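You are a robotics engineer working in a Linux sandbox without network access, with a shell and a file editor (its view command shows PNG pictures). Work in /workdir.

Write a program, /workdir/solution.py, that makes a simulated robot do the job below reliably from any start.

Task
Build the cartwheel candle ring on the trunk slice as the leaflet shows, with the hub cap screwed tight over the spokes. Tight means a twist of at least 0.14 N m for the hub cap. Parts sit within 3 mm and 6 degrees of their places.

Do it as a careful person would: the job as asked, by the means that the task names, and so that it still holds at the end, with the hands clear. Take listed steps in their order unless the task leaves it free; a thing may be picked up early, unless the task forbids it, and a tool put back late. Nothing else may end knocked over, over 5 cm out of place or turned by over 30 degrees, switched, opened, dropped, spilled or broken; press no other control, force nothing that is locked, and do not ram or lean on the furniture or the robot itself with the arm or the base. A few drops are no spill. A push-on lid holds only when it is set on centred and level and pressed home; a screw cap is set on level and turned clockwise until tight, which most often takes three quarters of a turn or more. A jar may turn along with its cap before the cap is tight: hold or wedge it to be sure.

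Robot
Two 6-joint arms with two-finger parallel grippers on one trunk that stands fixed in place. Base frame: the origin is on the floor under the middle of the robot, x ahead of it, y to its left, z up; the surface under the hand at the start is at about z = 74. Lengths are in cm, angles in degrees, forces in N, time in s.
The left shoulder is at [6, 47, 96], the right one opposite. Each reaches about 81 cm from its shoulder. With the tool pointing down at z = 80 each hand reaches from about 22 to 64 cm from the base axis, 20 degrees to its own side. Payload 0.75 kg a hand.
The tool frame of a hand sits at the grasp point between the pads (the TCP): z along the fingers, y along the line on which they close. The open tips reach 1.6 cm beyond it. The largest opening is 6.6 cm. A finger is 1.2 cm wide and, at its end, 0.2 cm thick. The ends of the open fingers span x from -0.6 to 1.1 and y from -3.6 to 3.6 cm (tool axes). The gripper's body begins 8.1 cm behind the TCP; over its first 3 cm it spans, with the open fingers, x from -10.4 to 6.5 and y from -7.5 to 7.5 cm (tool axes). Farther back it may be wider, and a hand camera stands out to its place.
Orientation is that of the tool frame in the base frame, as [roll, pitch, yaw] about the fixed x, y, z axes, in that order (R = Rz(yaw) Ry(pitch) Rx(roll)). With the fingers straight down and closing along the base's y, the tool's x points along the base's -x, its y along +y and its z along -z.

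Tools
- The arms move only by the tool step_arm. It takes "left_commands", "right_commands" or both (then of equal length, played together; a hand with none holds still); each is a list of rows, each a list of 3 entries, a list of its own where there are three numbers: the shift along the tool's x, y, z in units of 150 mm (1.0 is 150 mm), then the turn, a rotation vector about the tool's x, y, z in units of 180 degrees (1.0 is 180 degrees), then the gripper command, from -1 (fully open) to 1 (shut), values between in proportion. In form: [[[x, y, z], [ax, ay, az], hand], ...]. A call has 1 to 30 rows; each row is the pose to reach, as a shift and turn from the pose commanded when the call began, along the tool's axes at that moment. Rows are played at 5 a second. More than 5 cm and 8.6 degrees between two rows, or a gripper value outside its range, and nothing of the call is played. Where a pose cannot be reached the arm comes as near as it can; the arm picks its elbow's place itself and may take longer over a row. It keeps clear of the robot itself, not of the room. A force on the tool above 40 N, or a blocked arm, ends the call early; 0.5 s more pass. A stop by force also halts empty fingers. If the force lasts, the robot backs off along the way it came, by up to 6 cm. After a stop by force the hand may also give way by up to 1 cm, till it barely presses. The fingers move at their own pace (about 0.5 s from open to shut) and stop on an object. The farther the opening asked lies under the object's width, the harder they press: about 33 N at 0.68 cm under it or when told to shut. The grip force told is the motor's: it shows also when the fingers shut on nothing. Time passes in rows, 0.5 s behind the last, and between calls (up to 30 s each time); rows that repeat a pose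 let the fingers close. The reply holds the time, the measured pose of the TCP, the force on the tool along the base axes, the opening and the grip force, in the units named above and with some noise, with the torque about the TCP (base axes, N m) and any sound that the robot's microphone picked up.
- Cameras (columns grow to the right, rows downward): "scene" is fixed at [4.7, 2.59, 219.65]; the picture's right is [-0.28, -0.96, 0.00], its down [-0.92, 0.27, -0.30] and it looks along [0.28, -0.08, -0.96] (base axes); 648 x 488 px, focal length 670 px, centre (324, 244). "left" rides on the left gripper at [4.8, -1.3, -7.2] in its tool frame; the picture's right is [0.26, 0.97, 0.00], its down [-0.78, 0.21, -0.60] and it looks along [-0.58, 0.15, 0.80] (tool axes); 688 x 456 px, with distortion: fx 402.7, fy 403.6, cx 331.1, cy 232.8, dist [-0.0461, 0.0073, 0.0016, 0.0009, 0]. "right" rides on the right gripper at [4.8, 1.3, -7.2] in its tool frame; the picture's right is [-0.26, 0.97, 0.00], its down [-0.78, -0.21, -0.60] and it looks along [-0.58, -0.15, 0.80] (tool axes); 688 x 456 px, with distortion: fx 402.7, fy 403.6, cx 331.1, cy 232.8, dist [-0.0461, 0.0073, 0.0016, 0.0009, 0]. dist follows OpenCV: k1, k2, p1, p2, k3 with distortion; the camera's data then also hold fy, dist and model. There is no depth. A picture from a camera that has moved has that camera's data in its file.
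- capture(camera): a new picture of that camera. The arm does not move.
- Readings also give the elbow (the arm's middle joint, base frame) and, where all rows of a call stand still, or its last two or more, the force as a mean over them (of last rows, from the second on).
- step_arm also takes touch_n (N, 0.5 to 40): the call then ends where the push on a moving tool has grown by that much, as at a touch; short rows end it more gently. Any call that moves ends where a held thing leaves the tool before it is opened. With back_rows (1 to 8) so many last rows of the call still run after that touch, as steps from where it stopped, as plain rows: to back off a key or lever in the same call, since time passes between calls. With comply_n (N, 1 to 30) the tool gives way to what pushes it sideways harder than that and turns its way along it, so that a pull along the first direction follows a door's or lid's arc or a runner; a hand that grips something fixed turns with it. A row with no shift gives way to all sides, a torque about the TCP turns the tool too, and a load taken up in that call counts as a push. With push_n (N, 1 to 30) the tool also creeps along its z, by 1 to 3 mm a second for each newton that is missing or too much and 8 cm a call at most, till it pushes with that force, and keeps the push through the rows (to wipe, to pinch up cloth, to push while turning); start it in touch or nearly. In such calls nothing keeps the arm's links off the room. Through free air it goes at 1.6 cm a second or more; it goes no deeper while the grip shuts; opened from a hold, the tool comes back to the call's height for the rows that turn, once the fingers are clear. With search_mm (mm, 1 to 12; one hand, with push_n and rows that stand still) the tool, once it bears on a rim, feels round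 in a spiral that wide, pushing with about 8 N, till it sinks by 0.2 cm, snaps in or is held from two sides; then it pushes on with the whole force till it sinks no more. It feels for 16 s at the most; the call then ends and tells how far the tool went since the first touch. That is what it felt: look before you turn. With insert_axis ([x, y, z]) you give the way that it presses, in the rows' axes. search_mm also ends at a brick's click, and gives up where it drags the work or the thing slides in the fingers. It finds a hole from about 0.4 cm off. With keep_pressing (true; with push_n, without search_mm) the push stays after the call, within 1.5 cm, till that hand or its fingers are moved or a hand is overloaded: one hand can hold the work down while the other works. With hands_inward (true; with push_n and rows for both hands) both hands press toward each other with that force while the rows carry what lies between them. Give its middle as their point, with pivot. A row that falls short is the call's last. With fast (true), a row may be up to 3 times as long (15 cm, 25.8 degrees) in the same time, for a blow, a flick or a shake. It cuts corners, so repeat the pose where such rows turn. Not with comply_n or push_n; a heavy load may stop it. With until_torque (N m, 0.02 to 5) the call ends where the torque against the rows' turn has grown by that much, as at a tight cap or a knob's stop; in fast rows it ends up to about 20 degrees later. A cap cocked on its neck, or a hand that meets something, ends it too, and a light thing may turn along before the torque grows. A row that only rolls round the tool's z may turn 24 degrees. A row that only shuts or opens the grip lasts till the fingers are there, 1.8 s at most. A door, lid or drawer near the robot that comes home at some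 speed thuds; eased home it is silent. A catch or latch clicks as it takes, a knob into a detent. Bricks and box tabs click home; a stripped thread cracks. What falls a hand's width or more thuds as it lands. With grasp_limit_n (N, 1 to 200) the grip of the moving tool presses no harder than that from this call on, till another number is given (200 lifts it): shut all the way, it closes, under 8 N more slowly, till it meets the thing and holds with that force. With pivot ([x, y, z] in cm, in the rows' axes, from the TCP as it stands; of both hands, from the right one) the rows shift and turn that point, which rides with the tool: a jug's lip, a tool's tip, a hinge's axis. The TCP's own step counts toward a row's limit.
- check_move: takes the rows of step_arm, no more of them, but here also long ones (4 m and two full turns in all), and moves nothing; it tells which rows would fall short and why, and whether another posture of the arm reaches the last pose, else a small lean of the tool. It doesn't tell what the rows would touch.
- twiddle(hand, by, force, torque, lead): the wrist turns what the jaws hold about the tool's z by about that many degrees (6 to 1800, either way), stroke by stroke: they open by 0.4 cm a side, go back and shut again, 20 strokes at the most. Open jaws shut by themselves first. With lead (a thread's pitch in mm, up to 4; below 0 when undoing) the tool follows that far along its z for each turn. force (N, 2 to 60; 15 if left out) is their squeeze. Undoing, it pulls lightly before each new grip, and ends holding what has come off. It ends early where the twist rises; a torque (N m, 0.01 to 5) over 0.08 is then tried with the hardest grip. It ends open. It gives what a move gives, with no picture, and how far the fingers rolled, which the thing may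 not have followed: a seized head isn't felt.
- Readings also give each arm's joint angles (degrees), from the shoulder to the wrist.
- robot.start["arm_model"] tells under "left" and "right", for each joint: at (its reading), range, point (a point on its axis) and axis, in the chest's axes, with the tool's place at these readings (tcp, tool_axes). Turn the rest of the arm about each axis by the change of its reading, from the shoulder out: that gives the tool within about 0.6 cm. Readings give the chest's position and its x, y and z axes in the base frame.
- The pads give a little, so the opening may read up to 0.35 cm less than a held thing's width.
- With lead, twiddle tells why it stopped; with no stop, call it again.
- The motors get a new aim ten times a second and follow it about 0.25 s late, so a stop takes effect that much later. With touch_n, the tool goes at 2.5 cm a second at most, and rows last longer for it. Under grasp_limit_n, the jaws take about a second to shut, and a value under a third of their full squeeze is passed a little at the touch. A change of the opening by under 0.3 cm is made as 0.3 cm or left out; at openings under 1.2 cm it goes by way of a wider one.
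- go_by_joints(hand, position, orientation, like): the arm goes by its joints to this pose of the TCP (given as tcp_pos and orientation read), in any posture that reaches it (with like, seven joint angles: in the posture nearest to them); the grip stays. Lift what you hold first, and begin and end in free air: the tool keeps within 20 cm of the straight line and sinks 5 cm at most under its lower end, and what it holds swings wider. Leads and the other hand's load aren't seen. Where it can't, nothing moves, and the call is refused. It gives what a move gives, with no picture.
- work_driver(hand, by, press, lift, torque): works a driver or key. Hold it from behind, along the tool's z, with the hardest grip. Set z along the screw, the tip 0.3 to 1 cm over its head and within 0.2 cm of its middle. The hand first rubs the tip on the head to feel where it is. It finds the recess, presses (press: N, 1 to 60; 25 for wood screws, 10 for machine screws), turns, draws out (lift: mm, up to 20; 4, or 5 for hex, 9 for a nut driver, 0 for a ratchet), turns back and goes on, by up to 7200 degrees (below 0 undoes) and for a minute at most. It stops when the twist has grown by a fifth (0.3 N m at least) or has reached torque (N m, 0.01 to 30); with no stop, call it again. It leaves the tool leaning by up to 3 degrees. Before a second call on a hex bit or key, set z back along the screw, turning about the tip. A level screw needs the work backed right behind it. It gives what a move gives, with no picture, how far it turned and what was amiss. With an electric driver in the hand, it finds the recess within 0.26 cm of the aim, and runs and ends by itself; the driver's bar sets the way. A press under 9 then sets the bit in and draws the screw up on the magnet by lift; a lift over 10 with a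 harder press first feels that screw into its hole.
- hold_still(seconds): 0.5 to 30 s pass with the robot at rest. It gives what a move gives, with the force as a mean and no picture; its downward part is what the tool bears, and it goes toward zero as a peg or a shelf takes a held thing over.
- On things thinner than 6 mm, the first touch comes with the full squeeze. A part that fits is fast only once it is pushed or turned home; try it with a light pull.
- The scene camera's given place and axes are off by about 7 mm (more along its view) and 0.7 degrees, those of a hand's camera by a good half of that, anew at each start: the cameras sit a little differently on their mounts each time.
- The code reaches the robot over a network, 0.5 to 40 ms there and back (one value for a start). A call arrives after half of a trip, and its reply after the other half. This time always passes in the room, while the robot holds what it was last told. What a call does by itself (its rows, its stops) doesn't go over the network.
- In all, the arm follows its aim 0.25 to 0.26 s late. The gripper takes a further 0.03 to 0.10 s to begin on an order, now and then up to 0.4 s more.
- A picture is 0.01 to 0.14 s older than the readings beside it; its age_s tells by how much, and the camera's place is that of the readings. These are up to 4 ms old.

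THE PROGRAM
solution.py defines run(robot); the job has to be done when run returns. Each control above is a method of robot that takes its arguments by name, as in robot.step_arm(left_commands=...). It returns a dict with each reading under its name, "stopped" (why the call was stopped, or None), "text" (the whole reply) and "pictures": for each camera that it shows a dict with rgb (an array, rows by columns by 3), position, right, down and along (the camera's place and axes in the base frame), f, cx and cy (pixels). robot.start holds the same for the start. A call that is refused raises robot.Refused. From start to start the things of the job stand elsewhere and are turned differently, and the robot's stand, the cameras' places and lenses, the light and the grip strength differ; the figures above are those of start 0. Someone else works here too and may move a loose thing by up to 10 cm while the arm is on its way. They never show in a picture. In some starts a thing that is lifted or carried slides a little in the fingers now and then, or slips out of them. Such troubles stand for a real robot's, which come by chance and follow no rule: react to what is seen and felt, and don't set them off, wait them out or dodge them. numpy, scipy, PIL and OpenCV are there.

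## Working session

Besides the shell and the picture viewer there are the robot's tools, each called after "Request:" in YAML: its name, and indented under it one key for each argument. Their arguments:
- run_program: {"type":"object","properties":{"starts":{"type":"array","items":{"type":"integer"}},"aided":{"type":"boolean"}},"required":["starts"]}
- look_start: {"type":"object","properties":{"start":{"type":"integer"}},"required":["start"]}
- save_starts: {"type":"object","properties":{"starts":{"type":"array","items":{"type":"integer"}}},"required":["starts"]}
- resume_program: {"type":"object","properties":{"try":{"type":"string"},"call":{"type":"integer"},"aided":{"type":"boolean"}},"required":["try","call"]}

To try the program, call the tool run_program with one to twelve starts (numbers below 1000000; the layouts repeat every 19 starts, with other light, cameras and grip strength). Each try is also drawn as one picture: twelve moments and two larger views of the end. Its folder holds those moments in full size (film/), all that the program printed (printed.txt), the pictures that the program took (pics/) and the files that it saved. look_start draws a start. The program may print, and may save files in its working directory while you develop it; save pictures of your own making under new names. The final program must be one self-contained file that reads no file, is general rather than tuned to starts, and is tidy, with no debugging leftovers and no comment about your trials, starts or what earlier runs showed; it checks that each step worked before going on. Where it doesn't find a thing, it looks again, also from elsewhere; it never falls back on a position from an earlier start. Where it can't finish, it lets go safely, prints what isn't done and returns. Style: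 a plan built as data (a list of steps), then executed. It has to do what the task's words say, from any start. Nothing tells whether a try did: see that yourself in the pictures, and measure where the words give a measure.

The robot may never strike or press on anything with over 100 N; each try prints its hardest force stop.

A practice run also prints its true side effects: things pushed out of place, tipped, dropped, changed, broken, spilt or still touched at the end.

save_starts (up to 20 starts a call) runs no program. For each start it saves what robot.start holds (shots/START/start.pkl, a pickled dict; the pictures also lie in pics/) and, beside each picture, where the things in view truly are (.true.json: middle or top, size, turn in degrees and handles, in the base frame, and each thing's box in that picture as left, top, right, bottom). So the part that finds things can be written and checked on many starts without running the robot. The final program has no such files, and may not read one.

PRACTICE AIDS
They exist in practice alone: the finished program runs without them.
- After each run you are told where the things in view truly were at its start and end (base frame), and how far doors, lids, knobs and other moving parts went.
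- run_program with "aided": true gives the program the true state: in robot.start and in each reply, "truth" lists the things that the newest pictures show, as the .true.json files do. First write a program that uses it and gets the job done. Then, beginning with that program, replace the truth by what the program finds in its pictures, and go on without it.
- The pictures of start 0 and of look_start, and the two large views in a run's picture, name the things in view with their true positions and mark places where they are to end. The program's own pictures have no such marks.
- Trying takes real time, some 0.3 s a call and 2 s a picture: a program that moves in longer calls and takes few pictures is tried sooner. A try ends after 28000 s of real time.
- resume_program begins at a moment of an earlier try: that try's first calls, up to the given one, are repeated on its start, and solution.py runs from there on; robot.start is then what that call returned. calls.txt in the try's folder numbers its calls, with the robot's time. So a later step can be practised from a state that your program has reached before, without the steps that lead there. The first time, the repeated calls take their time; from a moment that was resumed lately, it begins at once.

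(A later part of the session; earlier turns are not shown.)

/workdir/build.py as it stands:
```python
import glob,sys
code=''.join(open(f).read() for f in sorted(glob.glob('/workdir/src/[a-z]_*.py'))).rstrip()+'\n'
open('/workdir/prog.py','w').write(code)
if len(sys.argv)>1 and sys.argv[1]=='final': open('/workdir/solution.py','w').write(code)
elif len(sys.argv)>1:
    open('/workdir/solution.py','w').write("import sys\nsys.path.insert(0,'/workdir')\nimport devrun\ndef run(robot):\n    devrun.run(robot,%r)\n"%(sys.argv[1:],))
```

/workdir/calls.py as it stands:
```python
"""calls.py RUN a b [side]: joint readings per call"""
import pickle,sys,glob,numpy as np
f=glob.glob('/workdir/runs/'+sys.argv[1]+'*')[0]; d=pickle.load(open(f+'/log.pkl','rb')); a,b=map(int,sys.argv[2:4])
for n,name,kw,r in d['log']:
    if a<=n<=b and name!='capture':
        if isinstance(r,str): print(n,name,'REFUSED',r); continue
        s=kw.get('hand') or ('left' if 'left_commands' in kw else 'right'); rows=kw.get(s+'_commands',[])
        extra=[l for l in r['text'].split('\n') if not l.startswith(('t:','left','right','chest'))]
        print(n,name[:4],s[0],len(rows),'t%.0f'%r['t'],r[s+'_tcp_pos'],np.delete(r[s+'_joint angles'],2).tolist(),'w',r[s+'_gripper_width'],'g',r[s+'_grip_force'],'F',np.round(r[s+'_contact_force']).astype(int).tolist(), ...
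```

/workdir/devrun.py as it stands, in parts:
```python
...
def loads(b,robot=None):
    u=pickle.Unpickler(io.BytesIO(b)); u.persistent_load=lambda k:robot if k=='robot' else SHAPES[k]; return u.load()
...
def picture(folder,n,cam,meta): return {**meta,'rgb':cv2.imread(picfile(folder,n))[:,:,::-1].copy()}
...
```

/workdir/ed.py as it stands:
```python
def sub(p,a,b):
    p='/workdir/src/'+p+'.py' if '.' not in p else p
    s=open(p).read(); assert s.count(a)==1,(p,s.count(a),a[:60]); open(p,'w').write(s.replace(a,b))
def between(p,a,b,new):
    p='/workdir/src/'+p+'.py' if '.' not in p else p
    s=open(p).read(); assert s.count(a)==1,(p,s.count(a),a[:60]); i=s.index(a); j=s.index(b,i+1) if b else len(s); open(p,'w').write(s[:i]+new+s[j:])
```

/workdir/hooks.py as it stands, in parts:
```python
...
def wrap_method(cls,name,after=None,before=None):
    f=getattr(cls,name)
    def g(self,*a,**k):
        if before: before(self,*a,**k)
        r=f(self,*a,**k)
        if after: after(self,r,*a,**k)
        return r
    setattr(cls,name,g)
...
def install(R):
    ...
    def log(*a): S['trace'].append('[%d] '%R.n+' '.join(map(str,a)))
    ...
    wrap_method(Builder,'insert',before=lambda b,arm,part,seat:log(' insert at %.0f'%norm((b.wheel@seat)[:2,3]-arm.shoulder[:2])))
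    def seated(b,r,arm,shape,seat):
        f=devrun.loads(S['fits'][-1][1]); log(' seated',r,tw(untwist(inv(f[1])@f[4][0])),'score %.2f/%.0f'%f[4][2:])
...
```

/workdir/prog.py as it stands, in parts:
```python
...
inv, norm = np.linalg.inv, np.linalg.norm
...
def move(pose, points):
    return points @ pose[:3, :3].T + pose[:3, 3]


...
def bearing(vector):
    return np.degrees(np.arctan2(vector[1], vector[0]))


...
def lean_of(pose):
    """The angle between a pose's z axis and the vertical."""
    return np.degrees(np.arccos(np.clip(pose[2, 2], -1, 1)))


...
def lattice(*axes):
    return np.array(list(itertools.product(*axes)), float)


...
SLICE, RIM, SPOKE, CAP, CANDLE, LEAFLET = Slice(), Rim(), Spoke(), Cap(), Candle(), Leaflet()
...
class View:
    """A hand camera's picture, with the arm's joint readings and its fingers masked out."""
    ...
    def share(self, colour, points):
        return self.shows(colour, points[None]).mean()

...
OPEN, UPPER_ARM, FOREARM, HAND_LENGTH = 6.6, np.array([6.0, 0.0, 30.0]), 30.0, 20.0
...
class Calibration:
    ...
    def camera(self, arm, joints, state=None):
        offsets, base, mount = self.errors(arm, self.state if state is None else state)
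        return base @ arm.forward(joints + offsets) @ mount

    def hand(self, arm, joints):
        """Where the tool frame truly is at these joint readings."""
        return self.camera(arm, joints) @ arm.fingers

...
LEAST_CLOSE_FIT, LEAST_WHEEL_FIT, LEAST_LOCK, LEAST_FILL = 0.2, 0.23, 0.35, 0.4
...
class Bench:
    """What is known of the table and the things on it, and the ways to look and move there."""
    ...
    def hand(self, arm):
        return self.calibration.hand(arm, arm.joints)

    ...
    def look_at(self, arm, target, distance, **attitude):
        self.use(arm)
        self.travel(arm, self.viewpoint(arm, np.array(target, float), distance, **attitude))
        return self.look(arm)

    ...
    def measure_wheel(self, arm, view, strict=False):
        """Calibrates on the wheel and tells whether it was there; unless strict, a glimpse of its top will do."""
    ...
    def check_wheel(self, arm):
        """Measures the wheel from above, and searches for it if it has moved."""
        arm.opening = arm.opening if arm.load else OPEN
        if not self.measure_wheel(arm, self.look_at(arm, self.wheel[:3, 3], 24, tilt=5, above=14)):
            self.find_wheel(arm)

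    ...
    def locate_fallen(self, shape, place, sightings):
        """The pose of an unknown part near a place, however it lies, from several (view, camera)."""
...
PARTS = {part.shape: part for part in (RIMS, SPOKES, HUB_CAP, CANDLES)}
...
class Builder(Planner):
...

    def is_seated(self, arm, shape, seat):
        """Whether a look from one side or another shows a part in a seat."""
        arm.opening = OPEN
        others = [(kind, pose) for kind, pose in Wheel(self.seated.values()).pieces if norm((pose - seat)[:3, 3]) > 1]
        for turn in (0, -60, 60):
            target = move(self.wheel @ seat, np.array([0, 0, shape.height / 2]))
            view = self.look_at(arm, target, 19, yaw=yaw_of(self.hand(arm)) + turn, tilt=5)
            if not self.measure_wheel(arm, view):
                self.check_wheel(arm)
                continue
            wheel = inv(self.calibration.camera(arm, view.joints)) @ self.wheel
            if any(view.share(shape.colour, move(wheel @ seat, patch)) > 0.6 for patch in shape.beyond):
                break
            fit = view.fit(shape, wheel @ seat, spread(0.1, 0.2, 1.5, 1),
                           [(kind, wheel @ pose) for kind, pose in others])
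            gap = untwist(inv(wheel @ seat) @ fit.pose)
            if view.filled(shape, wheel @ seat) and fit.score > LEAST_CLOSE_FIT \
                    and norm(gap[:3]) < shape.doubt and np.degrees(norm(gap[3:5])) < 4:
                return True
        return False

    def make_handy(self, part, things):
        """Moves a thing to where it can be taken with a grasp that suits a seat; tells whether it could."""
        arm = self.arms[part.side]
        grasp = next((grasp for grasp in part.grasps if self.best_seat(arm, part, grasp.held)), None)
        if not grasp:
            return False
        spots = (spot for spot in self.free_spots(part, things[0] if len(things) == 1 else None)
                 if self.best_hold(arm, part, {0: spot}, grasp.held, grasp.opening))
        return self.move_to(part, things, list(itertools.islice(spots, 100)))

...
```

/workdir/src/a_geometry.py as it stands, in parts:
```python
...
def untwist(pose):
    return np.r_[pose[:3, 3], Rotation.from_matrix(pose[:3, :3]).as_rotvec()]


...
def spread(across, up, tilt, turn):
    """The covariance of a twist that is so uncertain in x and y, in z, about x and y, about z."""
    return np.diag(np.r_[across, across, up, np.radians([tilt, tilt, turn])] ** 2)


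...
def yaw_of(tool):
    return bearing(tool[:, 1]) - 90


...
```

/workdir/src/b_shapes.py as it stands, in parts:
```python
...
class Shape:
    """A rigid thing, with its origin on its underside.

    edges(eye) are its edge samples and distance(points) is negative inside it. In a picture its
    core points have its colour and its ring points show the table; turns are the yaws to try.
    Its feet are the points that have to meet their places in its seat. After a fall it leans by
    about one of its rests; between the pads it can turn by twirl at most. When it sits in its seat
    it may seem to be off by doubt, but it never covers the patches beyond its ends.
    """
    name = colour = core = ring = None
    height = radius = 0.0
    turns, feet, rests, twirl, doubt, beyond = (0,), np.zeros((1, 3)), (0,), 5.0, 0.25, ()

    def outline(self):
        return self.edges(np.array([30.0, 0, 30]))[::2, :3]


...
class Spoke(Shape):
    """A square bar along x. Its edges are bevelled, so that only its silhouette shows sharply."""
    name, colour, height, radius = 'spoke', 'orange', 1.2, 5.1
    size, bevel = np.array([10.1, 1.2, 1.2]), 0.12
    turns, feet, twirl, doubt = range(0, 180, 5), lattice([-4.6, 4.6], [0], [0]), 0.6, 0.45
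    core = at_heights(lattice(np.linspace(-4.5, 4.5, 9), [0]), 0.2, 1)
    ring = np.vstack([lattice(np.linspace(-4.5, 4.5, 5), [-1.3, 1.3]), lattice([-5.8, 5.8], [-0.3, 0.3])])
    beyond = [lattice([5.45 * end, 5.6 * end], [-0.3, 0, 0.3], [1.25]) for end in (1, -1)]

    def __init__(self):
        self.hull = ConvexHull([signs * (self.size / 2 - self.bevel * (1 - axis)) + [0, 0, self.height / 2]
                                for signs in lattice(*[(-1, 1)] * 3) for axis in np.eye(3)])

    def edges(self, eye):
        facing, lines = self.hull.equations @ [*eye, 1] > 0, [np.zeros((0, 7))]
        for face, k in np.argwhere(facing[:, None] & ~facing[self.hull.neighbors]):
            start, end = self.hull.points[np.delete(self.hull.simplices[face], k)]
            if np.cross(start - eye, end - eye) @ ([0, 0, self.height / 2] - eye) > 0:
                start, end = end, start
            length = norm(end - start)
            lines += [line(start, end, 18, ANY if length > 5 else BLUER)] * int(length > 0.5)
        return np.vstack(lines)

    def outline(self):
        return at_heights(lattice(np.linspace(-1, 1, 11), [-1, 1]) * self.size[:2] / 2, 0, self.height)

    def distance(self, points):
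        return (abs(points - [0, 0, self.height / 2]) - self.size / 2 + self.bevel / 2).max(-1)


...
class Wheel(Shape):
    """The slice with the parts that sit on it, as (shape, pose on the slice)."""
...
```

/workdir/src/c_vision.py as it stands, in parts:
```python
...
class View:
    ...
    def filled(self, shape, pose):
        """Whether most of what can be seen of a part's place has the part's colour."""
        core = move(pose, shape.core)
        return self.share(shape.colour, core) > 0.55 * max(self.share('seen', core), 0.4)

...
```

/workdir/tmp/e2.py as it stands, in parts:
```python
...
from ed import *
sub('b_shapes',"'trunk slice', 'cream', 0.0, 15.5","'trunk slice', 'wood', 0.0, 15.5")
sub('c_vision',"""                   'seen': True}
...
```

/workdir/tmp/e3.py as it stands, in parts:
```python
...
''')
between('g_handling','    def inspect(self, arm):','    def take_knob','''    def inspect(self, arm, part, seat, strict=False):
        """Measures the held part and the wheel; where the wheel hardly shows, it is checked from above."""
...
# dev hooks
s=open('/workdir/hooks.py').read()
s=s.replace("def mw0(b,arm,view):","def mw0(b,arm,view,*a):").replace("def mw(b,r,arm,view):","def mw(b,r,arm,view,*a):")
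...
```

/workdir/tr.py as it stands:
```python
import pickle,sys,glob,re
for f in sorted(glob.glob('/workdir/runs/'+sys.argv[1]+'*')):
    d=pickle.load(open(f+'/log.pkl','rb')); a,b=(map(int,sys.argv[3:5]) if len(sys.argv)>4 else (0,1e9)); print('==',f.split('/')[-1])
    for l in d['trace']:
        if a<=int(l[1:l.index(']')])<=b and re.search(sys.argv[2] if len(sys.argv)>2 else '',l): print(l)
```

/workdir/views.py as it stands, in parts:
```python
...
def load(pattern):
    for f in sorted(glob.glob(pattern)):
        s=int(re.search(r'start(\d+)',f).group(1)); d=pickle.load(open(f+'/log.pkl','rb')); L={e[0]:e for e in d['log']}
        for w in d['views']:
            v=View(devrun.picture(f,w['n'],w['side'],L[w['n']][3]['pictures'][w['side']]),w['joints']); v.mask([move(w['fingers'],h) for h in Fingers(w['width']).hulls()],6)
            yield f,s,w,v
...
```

View /workdir/tmp/a.png

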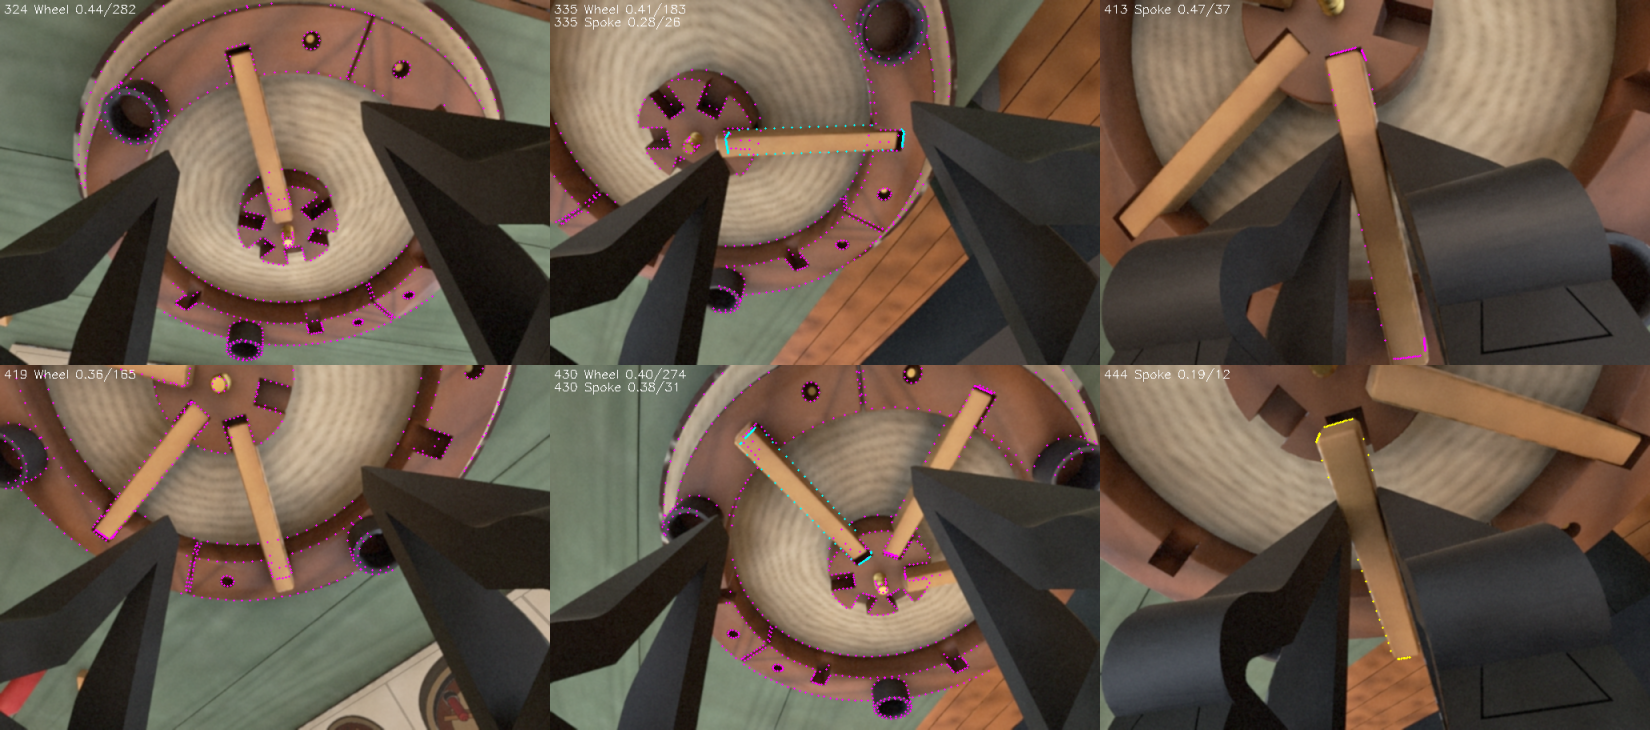

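```bash
cd /workdir && cat > halfseat.py <<'E'
import pickle,glob,sys,devrun,numpy as np,cv2,re
from prog import *
from multiprocessing import Pool
def one(f):
    res=[]
    d=pickle.load(open(f+'/log.pkl','rb')); L={e[0]:e for e in d['log']}; last={}
    for n,b in d['fits']:
        if b'Wheel' in b[:200]: last[n]=b
    for n,b in last.items():
        sh,g,sc,ot,r=devrun.loads(b)
        sp=[p for s,p in sh.pieces if s is SPOKE]
        if not sp or r[2]<.23 or any(s is CAP for s,p in sh.pieces) or L[n][1]!='capture': continue
        eye=inv(r[0])[:3,3]
        if not 12<eye[2]<24: continue
        side=L[n][2]['camera']; v=View(devrun.picture(f,n,side,L[n][3]['pictures'][side]),None); v.open=cv2.imdecode(d['masks'][n],0)
        for p in sp:
            g=r[0]@p; e=inv(g)[:3,3]
            if norm(e[:2])>17 or v.share('seen',move(g,SPOKE.core))<.8: continue
            ends=[v.share('orange',move(g,lattice([s*5.45,s*5.6],[-.3,0,.3],[1.25]))) for s in (1,-1)]
            sides=[v.share('orange',move(g,lattice(s*np.array([3.9,4.3,4.7]),t*np.array([.9,1.05]),[1.25]))) for s in (1,-1) for t in (1,-1)]
            res.append((f[5:],n,round(bearing(p[:,3])),e,ends,sides))
    return res
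if __name__=='__main__':
    R=sum(Pool(2).map(one,sorted(glob.glob('runs/028*')+glob.glob('runs/036*')+glob.glob('runs/029_start72'))),[])
    pickle.dump(R,open('tmp/half.pkl','wb'))
E
time python3 halfseat.py; python3 - <<'E'
import pickle,collections,numpy as np
R=pickle.load(open('/workdir/tmp/half.pkl','rb')); G=collections.defaultdict(list)
for f,n,a,e,ends,sides in R: G[f,a].append((n,max(ends),max(sides),e))
print(len(R),len(G))
for k,v in G.items():
    if max(max(x[1:3]) for x in v)>.4: print(k,' '.join('%d:%.1f/%.1f(%.0f,%.0f)'%(x[0],x[1],x[2],*x[3][:2]) for x in v))
E
```

```text
429 121
('029_start72', 120) 462:0.0/0.0(-6,3) 536:0.9/0.5(-3,6)
('036_start1903', 60) 426:0.5/1.0(-3,-12) 590:0.1/0.1(-6,1) 603:0.2/0.0(-5,1) 646:0.0/0.0(-2,-6)
('036_start1903', 180) 468:1.0/0.0(-9,-1) 470:1.0/0.0(-9,-1) 479:1.0/0.0(-8,-0) 492:0.8/0.0(-11,-3) 646:1.0/0.0(-14,-1)
real	0m9.310s
user	0m17.300s
sys	0m0.483s
```

```bash
cd /workdir && python3 - <<'E'
from ed import *
sub('b_shapes',"it may seem to be off by doubt, but it never covers the patches beyond its ends.","it may seem to be off by doubt, but it never covers any of the patches beside its ends.")
sub('b_shapes',"twirl, doubt, beyond = (0,)","twirl, doubt, patches = (0,)")
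sub('b_shapes',"""    beyond = [lattice([5.45 * end, 5.6 * end], [-0.3, 0, 0.3], [1.25]) for end in (1, -1)]
""","""    patches = [lattice(xs, ys, [1.25]) * [end, 1, 1] for end in (1, -1) for xs, ys in (
        ([5.45, 5.6], [-0.3, 0, 0.3]), ([3.9, 4.3, 4.7], [0.9, 1.05]), ([3.9, 4.3, 4.7], [-0.9, -1.05]))]
""")
between('g_handling',"    def is_seated","    def make_handy",'''    def is_seated(self, arm, shape, seat):
        """Whether a look from one side or another shows a part in a seat, and none shows an end left on top."""
        arm.opening, shown = OPEN, False
        others = [(kind, pose) for kind, pose in Wheel(self.seated.values()).pieces if norm((pose - seat)[:3, 3]) > 1]
        yaw = bearing((self.wheel @ seat)[:, 0]) if shape.patches else yaw_of(self.hand(arm))
        for turn in (0, -80, 80):
            target = move(self.wheel @ seat, np.array([0, 0, shape.height / 2]))
            view = self.look_at(arm, target, 19, yaw=yaw + turn, tilt=5)
            if not self.measure_wheel(arm, view):
                self.check_wheel(arm)
                continue
            wheel = inv(self.calibration.camera(arm, view.joints)) @ self.wheel
            if any(view.share(shape.colour, move(wheel @ seat, patch)) > 0.6 for patch in shape.patches):
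                return False
            fit = view.fit(shape, wheel @ seat, spread(0.1, 0.2, 1.5, 1),
                           [(kind, wheel @ pose) for kind, pose in others])
            gap = untwist(inv(wheel @ seat) @ fit.pose)
            shown |= (view.filled(shape, wheel @ seat) and fit.score > LEAST_CLOSE_FIT
                      and norm(gap[:3]) < shape.doubt and np.degrees(norm(gap[3:5])) < 4)
            if shown and not shape.patches:
                break
        return shown

''')
sub('/workdir/hooks.py',"    def seated(b,r,arm,shape,seat):","""    def share(v,r,colour,pts):
        if len(pts)==6 and r>.1: log('   patch %.2f'%r)
    wrap_method(View,'share',after=share)
    def seated(b,r,arm,shape,seat):""")
E
python3 tr.py 036_start1903 '' 137 156 | cut -c1-140; python3 calls.py 036_start1903 144 156 | cut -c1-150; python3 build.py auto 036_start1903:324:1:rec 036_start1903:419:1:rec
```

```text
== 036_start1903
[137] FAIL the left arm was stopped: stopped in row 7 (left hand): the held thing left the tool; the 
[137] pull: hauled [-1.93  3.12 -0.18] of [-5.97  7.99] along pads 0.9 tilt 40 w 0.00 g 22
[142]   wheel True (-0.18 0.01 -0.03|-0.0 -0.0 0.1) score 0.53/209
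[142] wheel at [ 47.37  -7.95  77.26 146.55]
[142] checkpoint rim piece 1 t 212
[142] pull left [47.37 -7.95] -> [42.37 -0.95] blockers 0
[146]     settled (-0.03 -0.07 0.05|0.1 -0.1 -0.0)
[148] JUMP left [-61.53  52.59  62.86  43.76  42.29 -68.75] [-61.48  51.25  62.31  43.68  42.31 -68.59]
[149] FAIL the left arm was stopped: stopped in row 9 (left hand): the held thing left the tool; the 
[149] pull: hauled [-2.75  3.04 -0.29] of [-5.02  6.98] along pads 0.8 tilt 40 w 0.00 g 22
[151] JUMP left [-61.73  52.35  62.75  43.75  42.22 -68.89] [-61.68  51.    62.2   43.67  42.24 -68.74]
[155]   wheel True (0.28 0.10 0.01|-0.0 0.0 -1.4) score 0.53/205
[155] wheel at [ 46.17  -6.56  77.26 145.16]
[155] checkpoint rim piece 1 t 231
[155] pull left [46.17 -6.56] -> [41.17 -1.56] blockers 0
145 step l 8 t218 [47.18, -7.4, 81.68] [60.7, 62.7, 42.2, -37.2, 50.3, 58.6] w 2.56 g 0.0 F [-10, 16, 4] 
146 step l 3 t219 [47.26, -7.59, 81.69] [60.7, 63.5, 40.6, -36.9, 51.0, 58.0] w 2.56 g 0.1 F [-10, 20, 2] 
147 step l 3 t221 [47.29, -7.54, 81.69] [60.7, 63.5, 40.5, -36.9, 51.1, 58.0] w 0.7 g 28.0 F [-6, 12, 4] 
148 step l 9 t223 [44.57, -4.6, 81.43] [61.5, 52.8, 62.6, -43.6, 42.4, 68.5] w 0.0 g 21.7 F [0, 0, 0] stopped in row 9 (left hand): the held thing lef
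149 go_b l 0 t224 [44.54, -4.6, 81.41] [61.5, 52.8, 62.6, -43.5, 42.4, 68.5] w 0.0 g 21.8 F [3, -5, -2] 
150 step l 3 t225 [44.55, -4.61, 81.43] [61.5, 52.8, 62.6, -43.5, 42.4, 68.6] w 0.0 g 22.1 F [2, -6, -1] 
151 step l 3 t226 [44.44, -4.86, 81.78] [61.7, 52.5, 62.5, -43.6, 42.3, 68.7] w 2.4 g 0.2 F [-1, 2, 1] stops so far: 1, the hardest at 40 N stopped in
152 go_b l 0 t227 [44.41, -4.87, 81.74] [61.7, 52.5, 62.5, -43.4, 42.3, 68.5] w 0.8 g 0.1 F [-1, 1, -2] stops so far: 1, the hardest at 40 N
153 step l 8 t229 [41.79, -3.77, 86.27] [63.7, 43.8, 70.2, -43.1, 44.4, 69.0] w 2.4 g 0.1 F [8, -16, -5] stops so far: 1, the hardest at 40 N
154 step l 10 t231 [40.41, -0.52, 89.62] [55.1, 47.9, 46.6, -3.0, 78.4, 1.5] w 6.59 g 0.0 F [-11, 16, -3] stops so far: 1, the hardest at 40 N
156 step l 11 t235 [46.2, -2.35, 84.26] [42.1, 52.3, 55.8, 36.4, 54.3, -72.4] w 2.59 g 0.1 F [-3, 3, 3] stops so far: 1, the hardest at 40 N
```

Request:
resume_program:
  try: "036_start1903"
  call: 324

```text
start 1903: the program ran to its end; ended at 2365 s after 993 calls; force stops 1, the hardest at 40 N; side effects: none; picture: runs/037_start1903/film.png
truly, at the start (base frame, cm): trunk slice middle [49.3, -9.6, 77.5], turned -92.0 degrees; rim piece middle [33.6, 20.8, 76.0], turned 0.0 degrees; red candle middle [27.8, -15.4, 77.6], turned -78.0 degrees; rim piece middle [46.9, 26.3, 76.0], turned 0.0 degrees; red candle middle [45.9, -56.6, 77.6], turned -62.0 degrees; rim piece middle [62.7, 28.4, 76.0], turned 7.0 degrees; red candle middle [40.4, -35.8, 77.6], turned -159.0 degrees; wheel spoke middle [45.5, -29.9, 74.6], turned -161.0 degrees; wheel spoke middle [36.5, -57.9, 74.6], turned 76.0 degrees; wheel spoke middle [47.2, -40.2, 74.6], turned 117.0 degrees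; wheel spoke middle [32.5, -35.6, 74.6], turned -108.0 degrees; wheel spoke middle [59.7, -29.2, 74.6], turned -10.0 degrees; wheel spoke middle [55.3, -54.2, 74.6], turned -82.0 degrees; hub cap middle [71.4, -37.5, 75.3], turned -140.0 degrees
truly, at the end (base frame, cm): trunk slice middle [40.1, -2.4, 77.5], turned -94.0 degrees; rim piece middle [36.1, 5.9, 79.4], turned 116.0 degrees; red candle middle [49.0, -64.8, 77.6], turned -163.0 degrees; rim piece middle [35.0, -10.1, 79.4], turned -124.0 degrees; red candle middle [45.9, -56.6, 77.6], turned -62.0 degrees; rim piece middle [49.5, -3.1, 79.4], turned -4.0 degrees; red candle middle [40.4, -35.8, 77.6], turned -159.0 degrees; wheel spoke middle [34.1, -5.3, 79.0], turned -154.0 degrees; wheel spoke middle [36.5, -57.9, 74.6], turned 76.0 degrees; wheel spoke middle [47.2, -40.2, 74.6], turned 117.0 degrees; wheel spoke middle [32.5, -35.6, 74.6], turned -108.0 degrees; wheel spoke middle [55.6, -29.5, 74.6], turned 109.0 degrees; wheel spoke middle [55.3, -54.2, 74.6], turned -82.0 degrees; hub cap middle [71.4, -37.5, 75.3], turned -140.0 degrees
fit spoke 1 of 6: the spoke is not to be made out in the fingers
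fit spoke 1 of 6: the spoke does not go into its seat
fit spoke 1 of 6: the spoke does not go into its seat
fit spoke 1 of 6: the spoke does not go into its seat
fit spoke 1 of 6: the spoke is not to be made out in the fingers
fit spoke 1 of 6: the spoke does not go into its seat
fit spoke 1 of 6: the spoke does not go into its seat
fit spoke 1 of 6: the spoke does not go into its seat
fit spoke 1 of 6: the spoke does not go into its seat
fit spoke 1 of 6: the spoke does not go into its seat
not done: fit spoke 1 of 6
calls 1317 pics 277 simt 2365 real 2114 cpu 192
```

Request:
resume_program:
  try: "036_start1903"
  call: 419

```text
start 1903: the program ran to its end; ended at 716 s after 42 calls; force stops 0; side effects: none; picture: runs/038_start1903/film.png
truly, at the start (base frame, cm): trunk slice middle [49.3, -9.6, 77.5], turned -92.0 degrees; rim piece middle [33.6, 20.8, 76.0], turned 0.0 degrees; red candle middle [27.8, -15.4, 77.6], turned -78.0 degrees; rim piece middle [46.9, 26.3, 76.0], turned 0.0 degrees; red candle middle [45.9, -56.6, 77.6], turned -62.0 degrees; rim piece middle [62.7, 28.4, 76.0], turned 7.0 degrees; red candle middle [40.4, -35.8, 77.6], turned -159.0 degrees; wheel spoke middle [45.5, -29.9, 74.6], turned -161.0 degrees; wheel spoke middle [36.5, -57.9, 74.6], turned 76.0 degrees; wheel spoke middle [47.2, -40.2, 74.6], turned 117.0 degrees; wheel spoke middle [32.5, -35.6, 74.6], turned -108.0 degrees; wheel spoke middle [59.7, -29.2, 74.6], turned -10.0 degrees; wheel spoke middle [55.3, -54.2, 74.6], turned -82.0 degrees; hub cap middle [71.4, -37.5, 75.3], turned -140.0 degrees
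truly, at the end (base frame, cm): trunk slice middle [40.1, -2.5, 77.5], turned -94.0 degrees; rim piece middle [36.1, 5.8, 79.4], turned 116.0 degrees; red candle middle [49.0, -64.8, 77.6], turned -163.0 degrees; rim piece middle [35.0, -10.1, 79.4], turned -124.0 degrees; red candle middle [45.9, -56.6, 77.6], turned -62.0 degrees; rim piece middle [49.4, -3.1, 79.4], turned -4.0 degrees; red candle middle [40.4, -35.8, 77.6], turned -159.0 degrees; wheel spoke middle [34.3, -5.2, 79.6], turned -154.0 degrees; wheel spoke middle [36.5, -57.9, 74.6], turned 76.0 degrees; wheel spoke middle [47.2, -40.2, 74.6], turned 117.0 degrees; wheel spoke middle [46.3, 0.6, 79.0], turned 26.0 degrees; wheel spoke middle [39.7, -9.1, 79.0], turned 86.0 degrees; wheel spoke middle [55.3, -54.2, 74.6], turned -82.0 degrees; hub cap middle [71.4, -37.5, 75.3], turned -140.0 degrees; leaflet middle [78.6, -9.1, 87.3], turned -88.0 degrees
the candle ring is built
calls 461 pics 14 simt 716 real 55 cpu 4
```

```bash
cd /workdir && python3 tr.py 037_start1903 '' 324 470 | grep -v 'settled\|wheel at' | cut -c1-130 | head -75; echo; python3 tr.py 038_start1903 '' | grep -v 'settled\|wheel at' | cut -c1-130 | head -40
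```

```text
== 037_start1903
[324] recover
[327] HUNT spoke [34.01 -5.8  78.29]
[335]    patch 0.25
[335]    patch 0.50
[337]    patch 1.00
[337]  seated False (-0.00 0.00 0.01|-0.1 0.1 -0.1) score 0.42/184
[337] HUNT fallen None
[337] HUNT missing True
[337] checkpoint spoke 3 t 513
[337] pick spoke right [ 60. -30.] tilt 0 cost 2.0 open 3.0 
[341]     thing (0.05 0.00 0.08|0.0 0.0 0.3) dz 0.13 score 0.56
[348]  insert at 50
[353]     gap 0.07 -0.01 1.86 | 0.07 0.01 1.94 F 6
[355]   load 3 w 1.09 (0.20 0.02 -0.08|0.0 -7.4 0.0) score 0.53/27
[355]     gap 0.08 0.14 1.30 | -0.02 0.15 2.61 F 21
[357]   load 2 w 1.09 (-0.07 0.02 -0.09|-0.0 -1.0 0.2) score 0.49/25
[357]   wheel True (-0.01 0.03 -0.02|0.0 -0.0 -0.0) score 0.29/76
[358]     gap 0.12 0.05 1.78 | 0.12 0.08 1.81 F 5
[360]     gap -0.09 -0.02 1.76 | -0.09 -0.06 1.76 F 5
[362]   load 3 w 1.09 (-0.03 0.02 -0.23|0.0 -6.5 -0.2) score 0.51/27
[362]     gap 0.11 0.06 1.70 | 0.05 0.02 2.74 F 21
[364]   load 2 w 1.09 (0.05 0.01 -0.05|-0.1 -0.8 0.3) score 0.43/22
[364]   wheel True (0.03 0.02 0.04|0.0 -0.0 -0.0) score 0.28/69
[365]     gap 0.10 0.10 1.97 | 0.10 0.04 2.00 F 8
[367]     gap -0.03 -0.04 2.00 | -0.03 -0.04 1.97 F 12
[369]   load 1 w 1.09 (-0.00 0.00 -0.00|0.0 -4.1 -0.0) score 0.25/15
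[369]     gap 0.00 0.02 1.80 | -0.02 0.01 2.43 F 27
[371]   load 4 w 1.09 (0.99 0.01 0.43|0.0 -3.9 -0.2) score 0.25/18
[371]   wheel True (0.01 -0.02 -0.00|0.0 0.0 0.0) score 0.25/59
[372]     gap -0.41 0.09 2.07 | -0.41 0.12 1.96 F 9
[374]     gap 0.03 -0.16 2.19 | 0.03 -0.16 2.13 F 14
[376]     gap 0.04 -0.04 2.22 | 0.04 -0.05 2.17 F 15
[378]   load 4 w 1.09 (-0.33 0.05 0.57|-0.0 -15.3 0.7) score 0.41/37
[378]     gap 0.31 0.06 0.61 | -0.01 -0.08 3.00 F 33
[380] FAIL the spoke is not to be made out in the fingers
[380] recover
[383]   load 4 w 1.09 (-0.78 -0.05 -0.03|0.2 -7.6 0.0) score 0.25/22
[383] set down
[385]   load 3 w 1.09 (-0.13 -0.14 -0.41|0.6 6.3 -0.3) score 0.41/36
[394] HUNT spoke [ 55.   -30.1   73.82]
[396]   wheel True (0.15 0.02 0.08|-0.1 -0.1 0.1) score 0.52/55
[398]   wheel by colour True
[400] HUNT fallen None
[400] HUNT missing True
[400] checkpoint spoke 3 t 618
[400] pick spoke right [ 55. -31.] tilt 0 cost 2.4 open 3.0 
[404]     thing (0.04 -0.00 0.04|0.0 0.0 0.4) dz 0.12 score 0.56
[409]  insert at 50
[414]     gap 0.09 -0.04 1.61 | 0.09 -0.05 1.63 F 4
[416]     gap 0.09 -0.04 1.60 | 0.09 -0.05 1.65 F 4
[418]     gap 0.08 -0.02 1.22 | 0.08 -0.07 1.27 F 13
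[421]     gap -0.07 0.04 1.54 | -0.07 0.01 1.46 F 3
[423]   load 3 w 1.09 (0.19 0.00 -0.05|-0.0 -0.0 -0.1) score 0.43/29
[423]     gap -0.14 0.11 1.27 | -0.14 0.06 1.25 F 12
[425]   load 2 w 1.09 (-0.15 0.02 -0.10|0.0 -0.9 -0.2) score 0.44/29
[426]     gap 0.06 0.06 1.59 | 0.06 0.04 1.59 F 3
[428]     gap 0.23 0.19 1.35 | 0.23 0.13 1.50 F 13
[431]     gap -0.09 -0.10 1.60 | -0.09 -0.13 1.56 F 3
[433]     gap 0.14 -0.06 1.66 | 0.14 -0.09 1.70 F 5
[435]     gap 0.11 -0.02 1.65 | 0.11 -0.08 1.69 F 3
[437]     gap 0.16 -0.01 1.36 | 0.16 -0.10 1.43 F 17
[439]   load 2 w 1.09 (0.01 0.02 -0.08|0.0 -1.2 -0.2) score 0.40/27
[440]     gap -0.02 0.01 1.61 | -0.02 0.02 1.61 F 2
[442]     gap 0.28 0.16 1.81 | 0.28 0.16 1.87 F 3
[444]     gap -0.03 0.04 1.67 | -0.03 0.02 1.65 F 5
[446]   load 2 w 1.09 (0.16 -0.02 0.03|0.0 -0.2 0.2) score 0.52/30
[446]     gap -0.12 0.09 1.39 | -0.12 0.01 1.41 F 16
[448]   load 2 w 1.09 (0.16 0.00 0.03|-0.0 -0.1 0.1) score 0.50/24
[449]     gap -0.06 0.03 1.58 | -0.06 0.03 1.57 F 2
[451]   load 3 w 1.09 (0.25 -0.01 0.02|-0.0 0.4 -0.0) score 0.51/25
[451]     gap -0.12 0.15 1.41 | -0.12 0.15 1.39 F 11
[453]   load 3 w 1.09 (0.27 -0.00 0.03|0.0 -0.2 -0.1) score 0.51/26
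[454]     gap 0.05 0.11 1.64 | 0.05 0.09 1.66 F 3
[456]   load 3 w 1.09 (0.30 -0.01 0.06|0.0 0.2 -0.0) score 0.50/26

== 038_start1903
[419] recover
[422] HUNT spoke [45.76 -6.64 78.41]
[430]    patch 1.00
[430]  seated False (0.02 0.02 -0.05|-0.2 0.1 0.1) score 0.35/161
[430] HUNT fallen [45.7  -6.74 79.3 ] lean 8
[430] HUNT missing False
[430] checkpoint spoke 5 t 660
[430] pick spoke right [46. -7.] tilt -8 cost 1.6 open 3.0 
[434]     thing (0.10 -0.07 -0.04|-0.6 -0.4 0.5) dz 5.33 score 0.35
[440]   load 3 w 1.09 (0.53 -0.00 -0.04|-0.0 1.0 -0.3) score 0.37/24
[440]  insert at 62
[445]     gap 0.39 0.05 2.24 | 0.39 0.02 2.38 F 4
[447]     gap 0.12 0.00 1.78 | 0.12 0.03 1.83 F 4
[449]     gap 0.14 0.04 1.87 | 0.14 0.06 1.90 F 4
[451]   load 3 w 1.09 (-0.29 -0.01 0.10|0.1 1.3 0.6) score 0.47/30
[451]     gap 0.13 -0.02 0.42 | 0.12 -0.07 0.19 F 1
[452]     gap 0.28 0.03 0.14 | 0.28 -0.02 -0.05 F 8
[461]  seated True (0.15 -0.05 0.12|0.3 -0.7 -0.3) score 0.47/29
```

```bash
cd /workdir && cat > hunttest.py <<'E'
import pickle,devrun,sys,glob,cv2,numpy as np,prog
from prog import *
ff=prog.fullest_pose; fa=Bench.fit_from_all_sides
def f1(*a):
    r=ff(*a); print('  fill %.2f'%r[0],None if r[1] is None else (r[1][:3,3].round(1),round(lean_of(r[1]))),end=''); return r
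def f2(*a):
    r=fa(*a); print(' | fit %.2f'%r[0],r[1][:3,3].round(1),round(lean_of(r[1])),end=''); return r
prog.fullest_pose=f1; Bench.fit_from_all_sides=f2
for f in sorted(sum([glob.glob('runs/'+a+'*') for a in sys.argv[1:]],[])):
    d=pickle.load(open(f+'/log.pkl','rb')); L={e[0]:e for e in d['log']}
    for n,(b,name,place,ss) in list(d.get('hunts',{}).items())[:4]:
        b=devrun.loads(b); sh=[s for s in PARTS if s.name==name][0]; S=[]
        for k,c,m in ss:
            side=L[k][2]['camera']; v=View(devrun.picture(f,k,side,L[k][3]['pictures'][side]),None); v.open=cv2.imdecode(m,0); S.append((v,c))
        print(f[5:],n,name,place.round(0),end=''); r=b.locate_fallen(sh,place,S); print(' ->',r is not None)
E
python3 hunttest.py 037 038 036 035 029 | cut -c1-190
```

```text
029_start60 567 hub cap [46. -9. 77.]  fill 0.87 (array([ 47.5, -13.7,  80. ]), 0) | fit 0.40 [ 47.5 -13.7  79.6] 0 -> True
029_start62 618 candle [49. -9. 77.]  fill 0.93 (array([ 53.9, -17.8,  75.3]), 90) | fit 0.47 [ 53.6 -18.   75.2] 89 | fit 0.36 [ 58.1 -13.2  75.3] 91 -> True
029_start65 465 hub cap [37. -1. 77.]  fill 0.80 (array([35.9, -0.8, 80.6]), 22) | fit 0.36 [35.8 -0.8 80.4] 23 -> True
029_start66 359 spoke [ 40. -11.  77.]  fill 0.84 (array([27.4, -7.5, 81. ]), 29) | fit 0.12 [27.3 -7.3 81. ] 30 -> False
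029_start68 310 spoke [35. -9. 77.]  fill 1.00 (array([21.7, -3.4, 77.1]), 46) | fit 0.21 [21.6 -3.2 76.8] 46 | fit 0.21 [21.5 -2.5 77.8] 134 -> True
029_start68 330 spoke [22. -3. 77.]  fill 0.62 (array([35.6, -7.2, 80.2]), 1) | fit 0.22 [36.1 -7.3 79.8] 3 -> True
029_start68 548 hub cap [ 51. -41.  77.]  fill 0.94 (array([ 48.4, -43.5,  75.7]), 52) | fit 0.16 [ 48.2 -43.5  76.2] 48 | fit 0.19 [ 48.2 -44.2  77. ] 131 -> False
029_start68 572 hub cap [42. -4. 77.]  fill 0.35 (array([53.4, -3.4, 81.5]), 40) -> False
029_start69 435 hub cap [40. -3. 77.]  fill 0.86 (array([39.9, -3.7, 80.8]), 24) | fit 0.46 [39.9 -3.7 80.8] 25 -> True
029_start69 573 candle [ 55. -15.  77.]  fill 0.93 (array([ 61.4, -18.1,  74.7]), 83) | fit 0.30 [ 61.4 -17.8  75. ] 89 | fit 0.47 [ 57.8 -23.9  75. ] 89 -> True
029_start72 629 candle [42.  4. 77.]  fill 0.94 (array([50.8, -3.9, 78.3]), 65) | fit 0.38 [50.8 -3.9 78.3] 69 | fit 0.31 [44.7 -3.  80.9] 112 -> True
029_start74 777 candle [ 48. -32.  77.]  fill 0.95 (array([ 45.2, -41.7,  75.2]), 95) | fit 0.56 [ 44.8 -41.5  75. ] 89 | fit 0.35 [ 50.9 -44.9  74.7] 83 -> True
029_start78 202 spoke [42. -6. 77.]  fill 0.49 (array([ 52.3, -14.3,  74.1]), 2) | fit 0.51 [ 52.5 -14.5  74. ] 7 -> True
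029_start78 477 candle [ 36. -11.  77.]  fill 0.94 (array([41.7, -7.9, 80.5]), 69) | fit 0.33 [41.7 -8.  80.6] 71 | fit 0.36 [ 36.8 -11.9  82.8] 109 -> True
035_start72 381 spoke [33.  2. 77.]  fill 0.87 (array([35. ,  0.9, 79.1]), 14) | fit 0.37 [35.1  0.7 79. ] 5 -> True
037_start1903 337 spoke [34. -6. 77.]  fill 0.90 (array([ 21. , -19.9,  75.4]), 23) | fit 0.09 [ 21.1 -19.9  75.3] 17 -> False
037_start1903 400 spoke [ 55. -30.  77.]  fill 0.52 (array([ 68.6, -13.2,  83.2]), 32) | fit 0.10 [ 68.9 -13.9  83.3] 35 -> False
037_start1903 501 spoke [ 55. -30.  77.]  fill 0.50 (array([ 67.4, -14.2,  84.2]), 22) | fit 0.29 [ 67.2 -13.8  84. ] 23 -> True
038_start1903 430 spoke [46. -7. 77.]  fill 0.88 (array([46.2, -6.8, 79.2]), 10) | fit 0.42 [45.7 -6.7 79.3] 8 -> True
```

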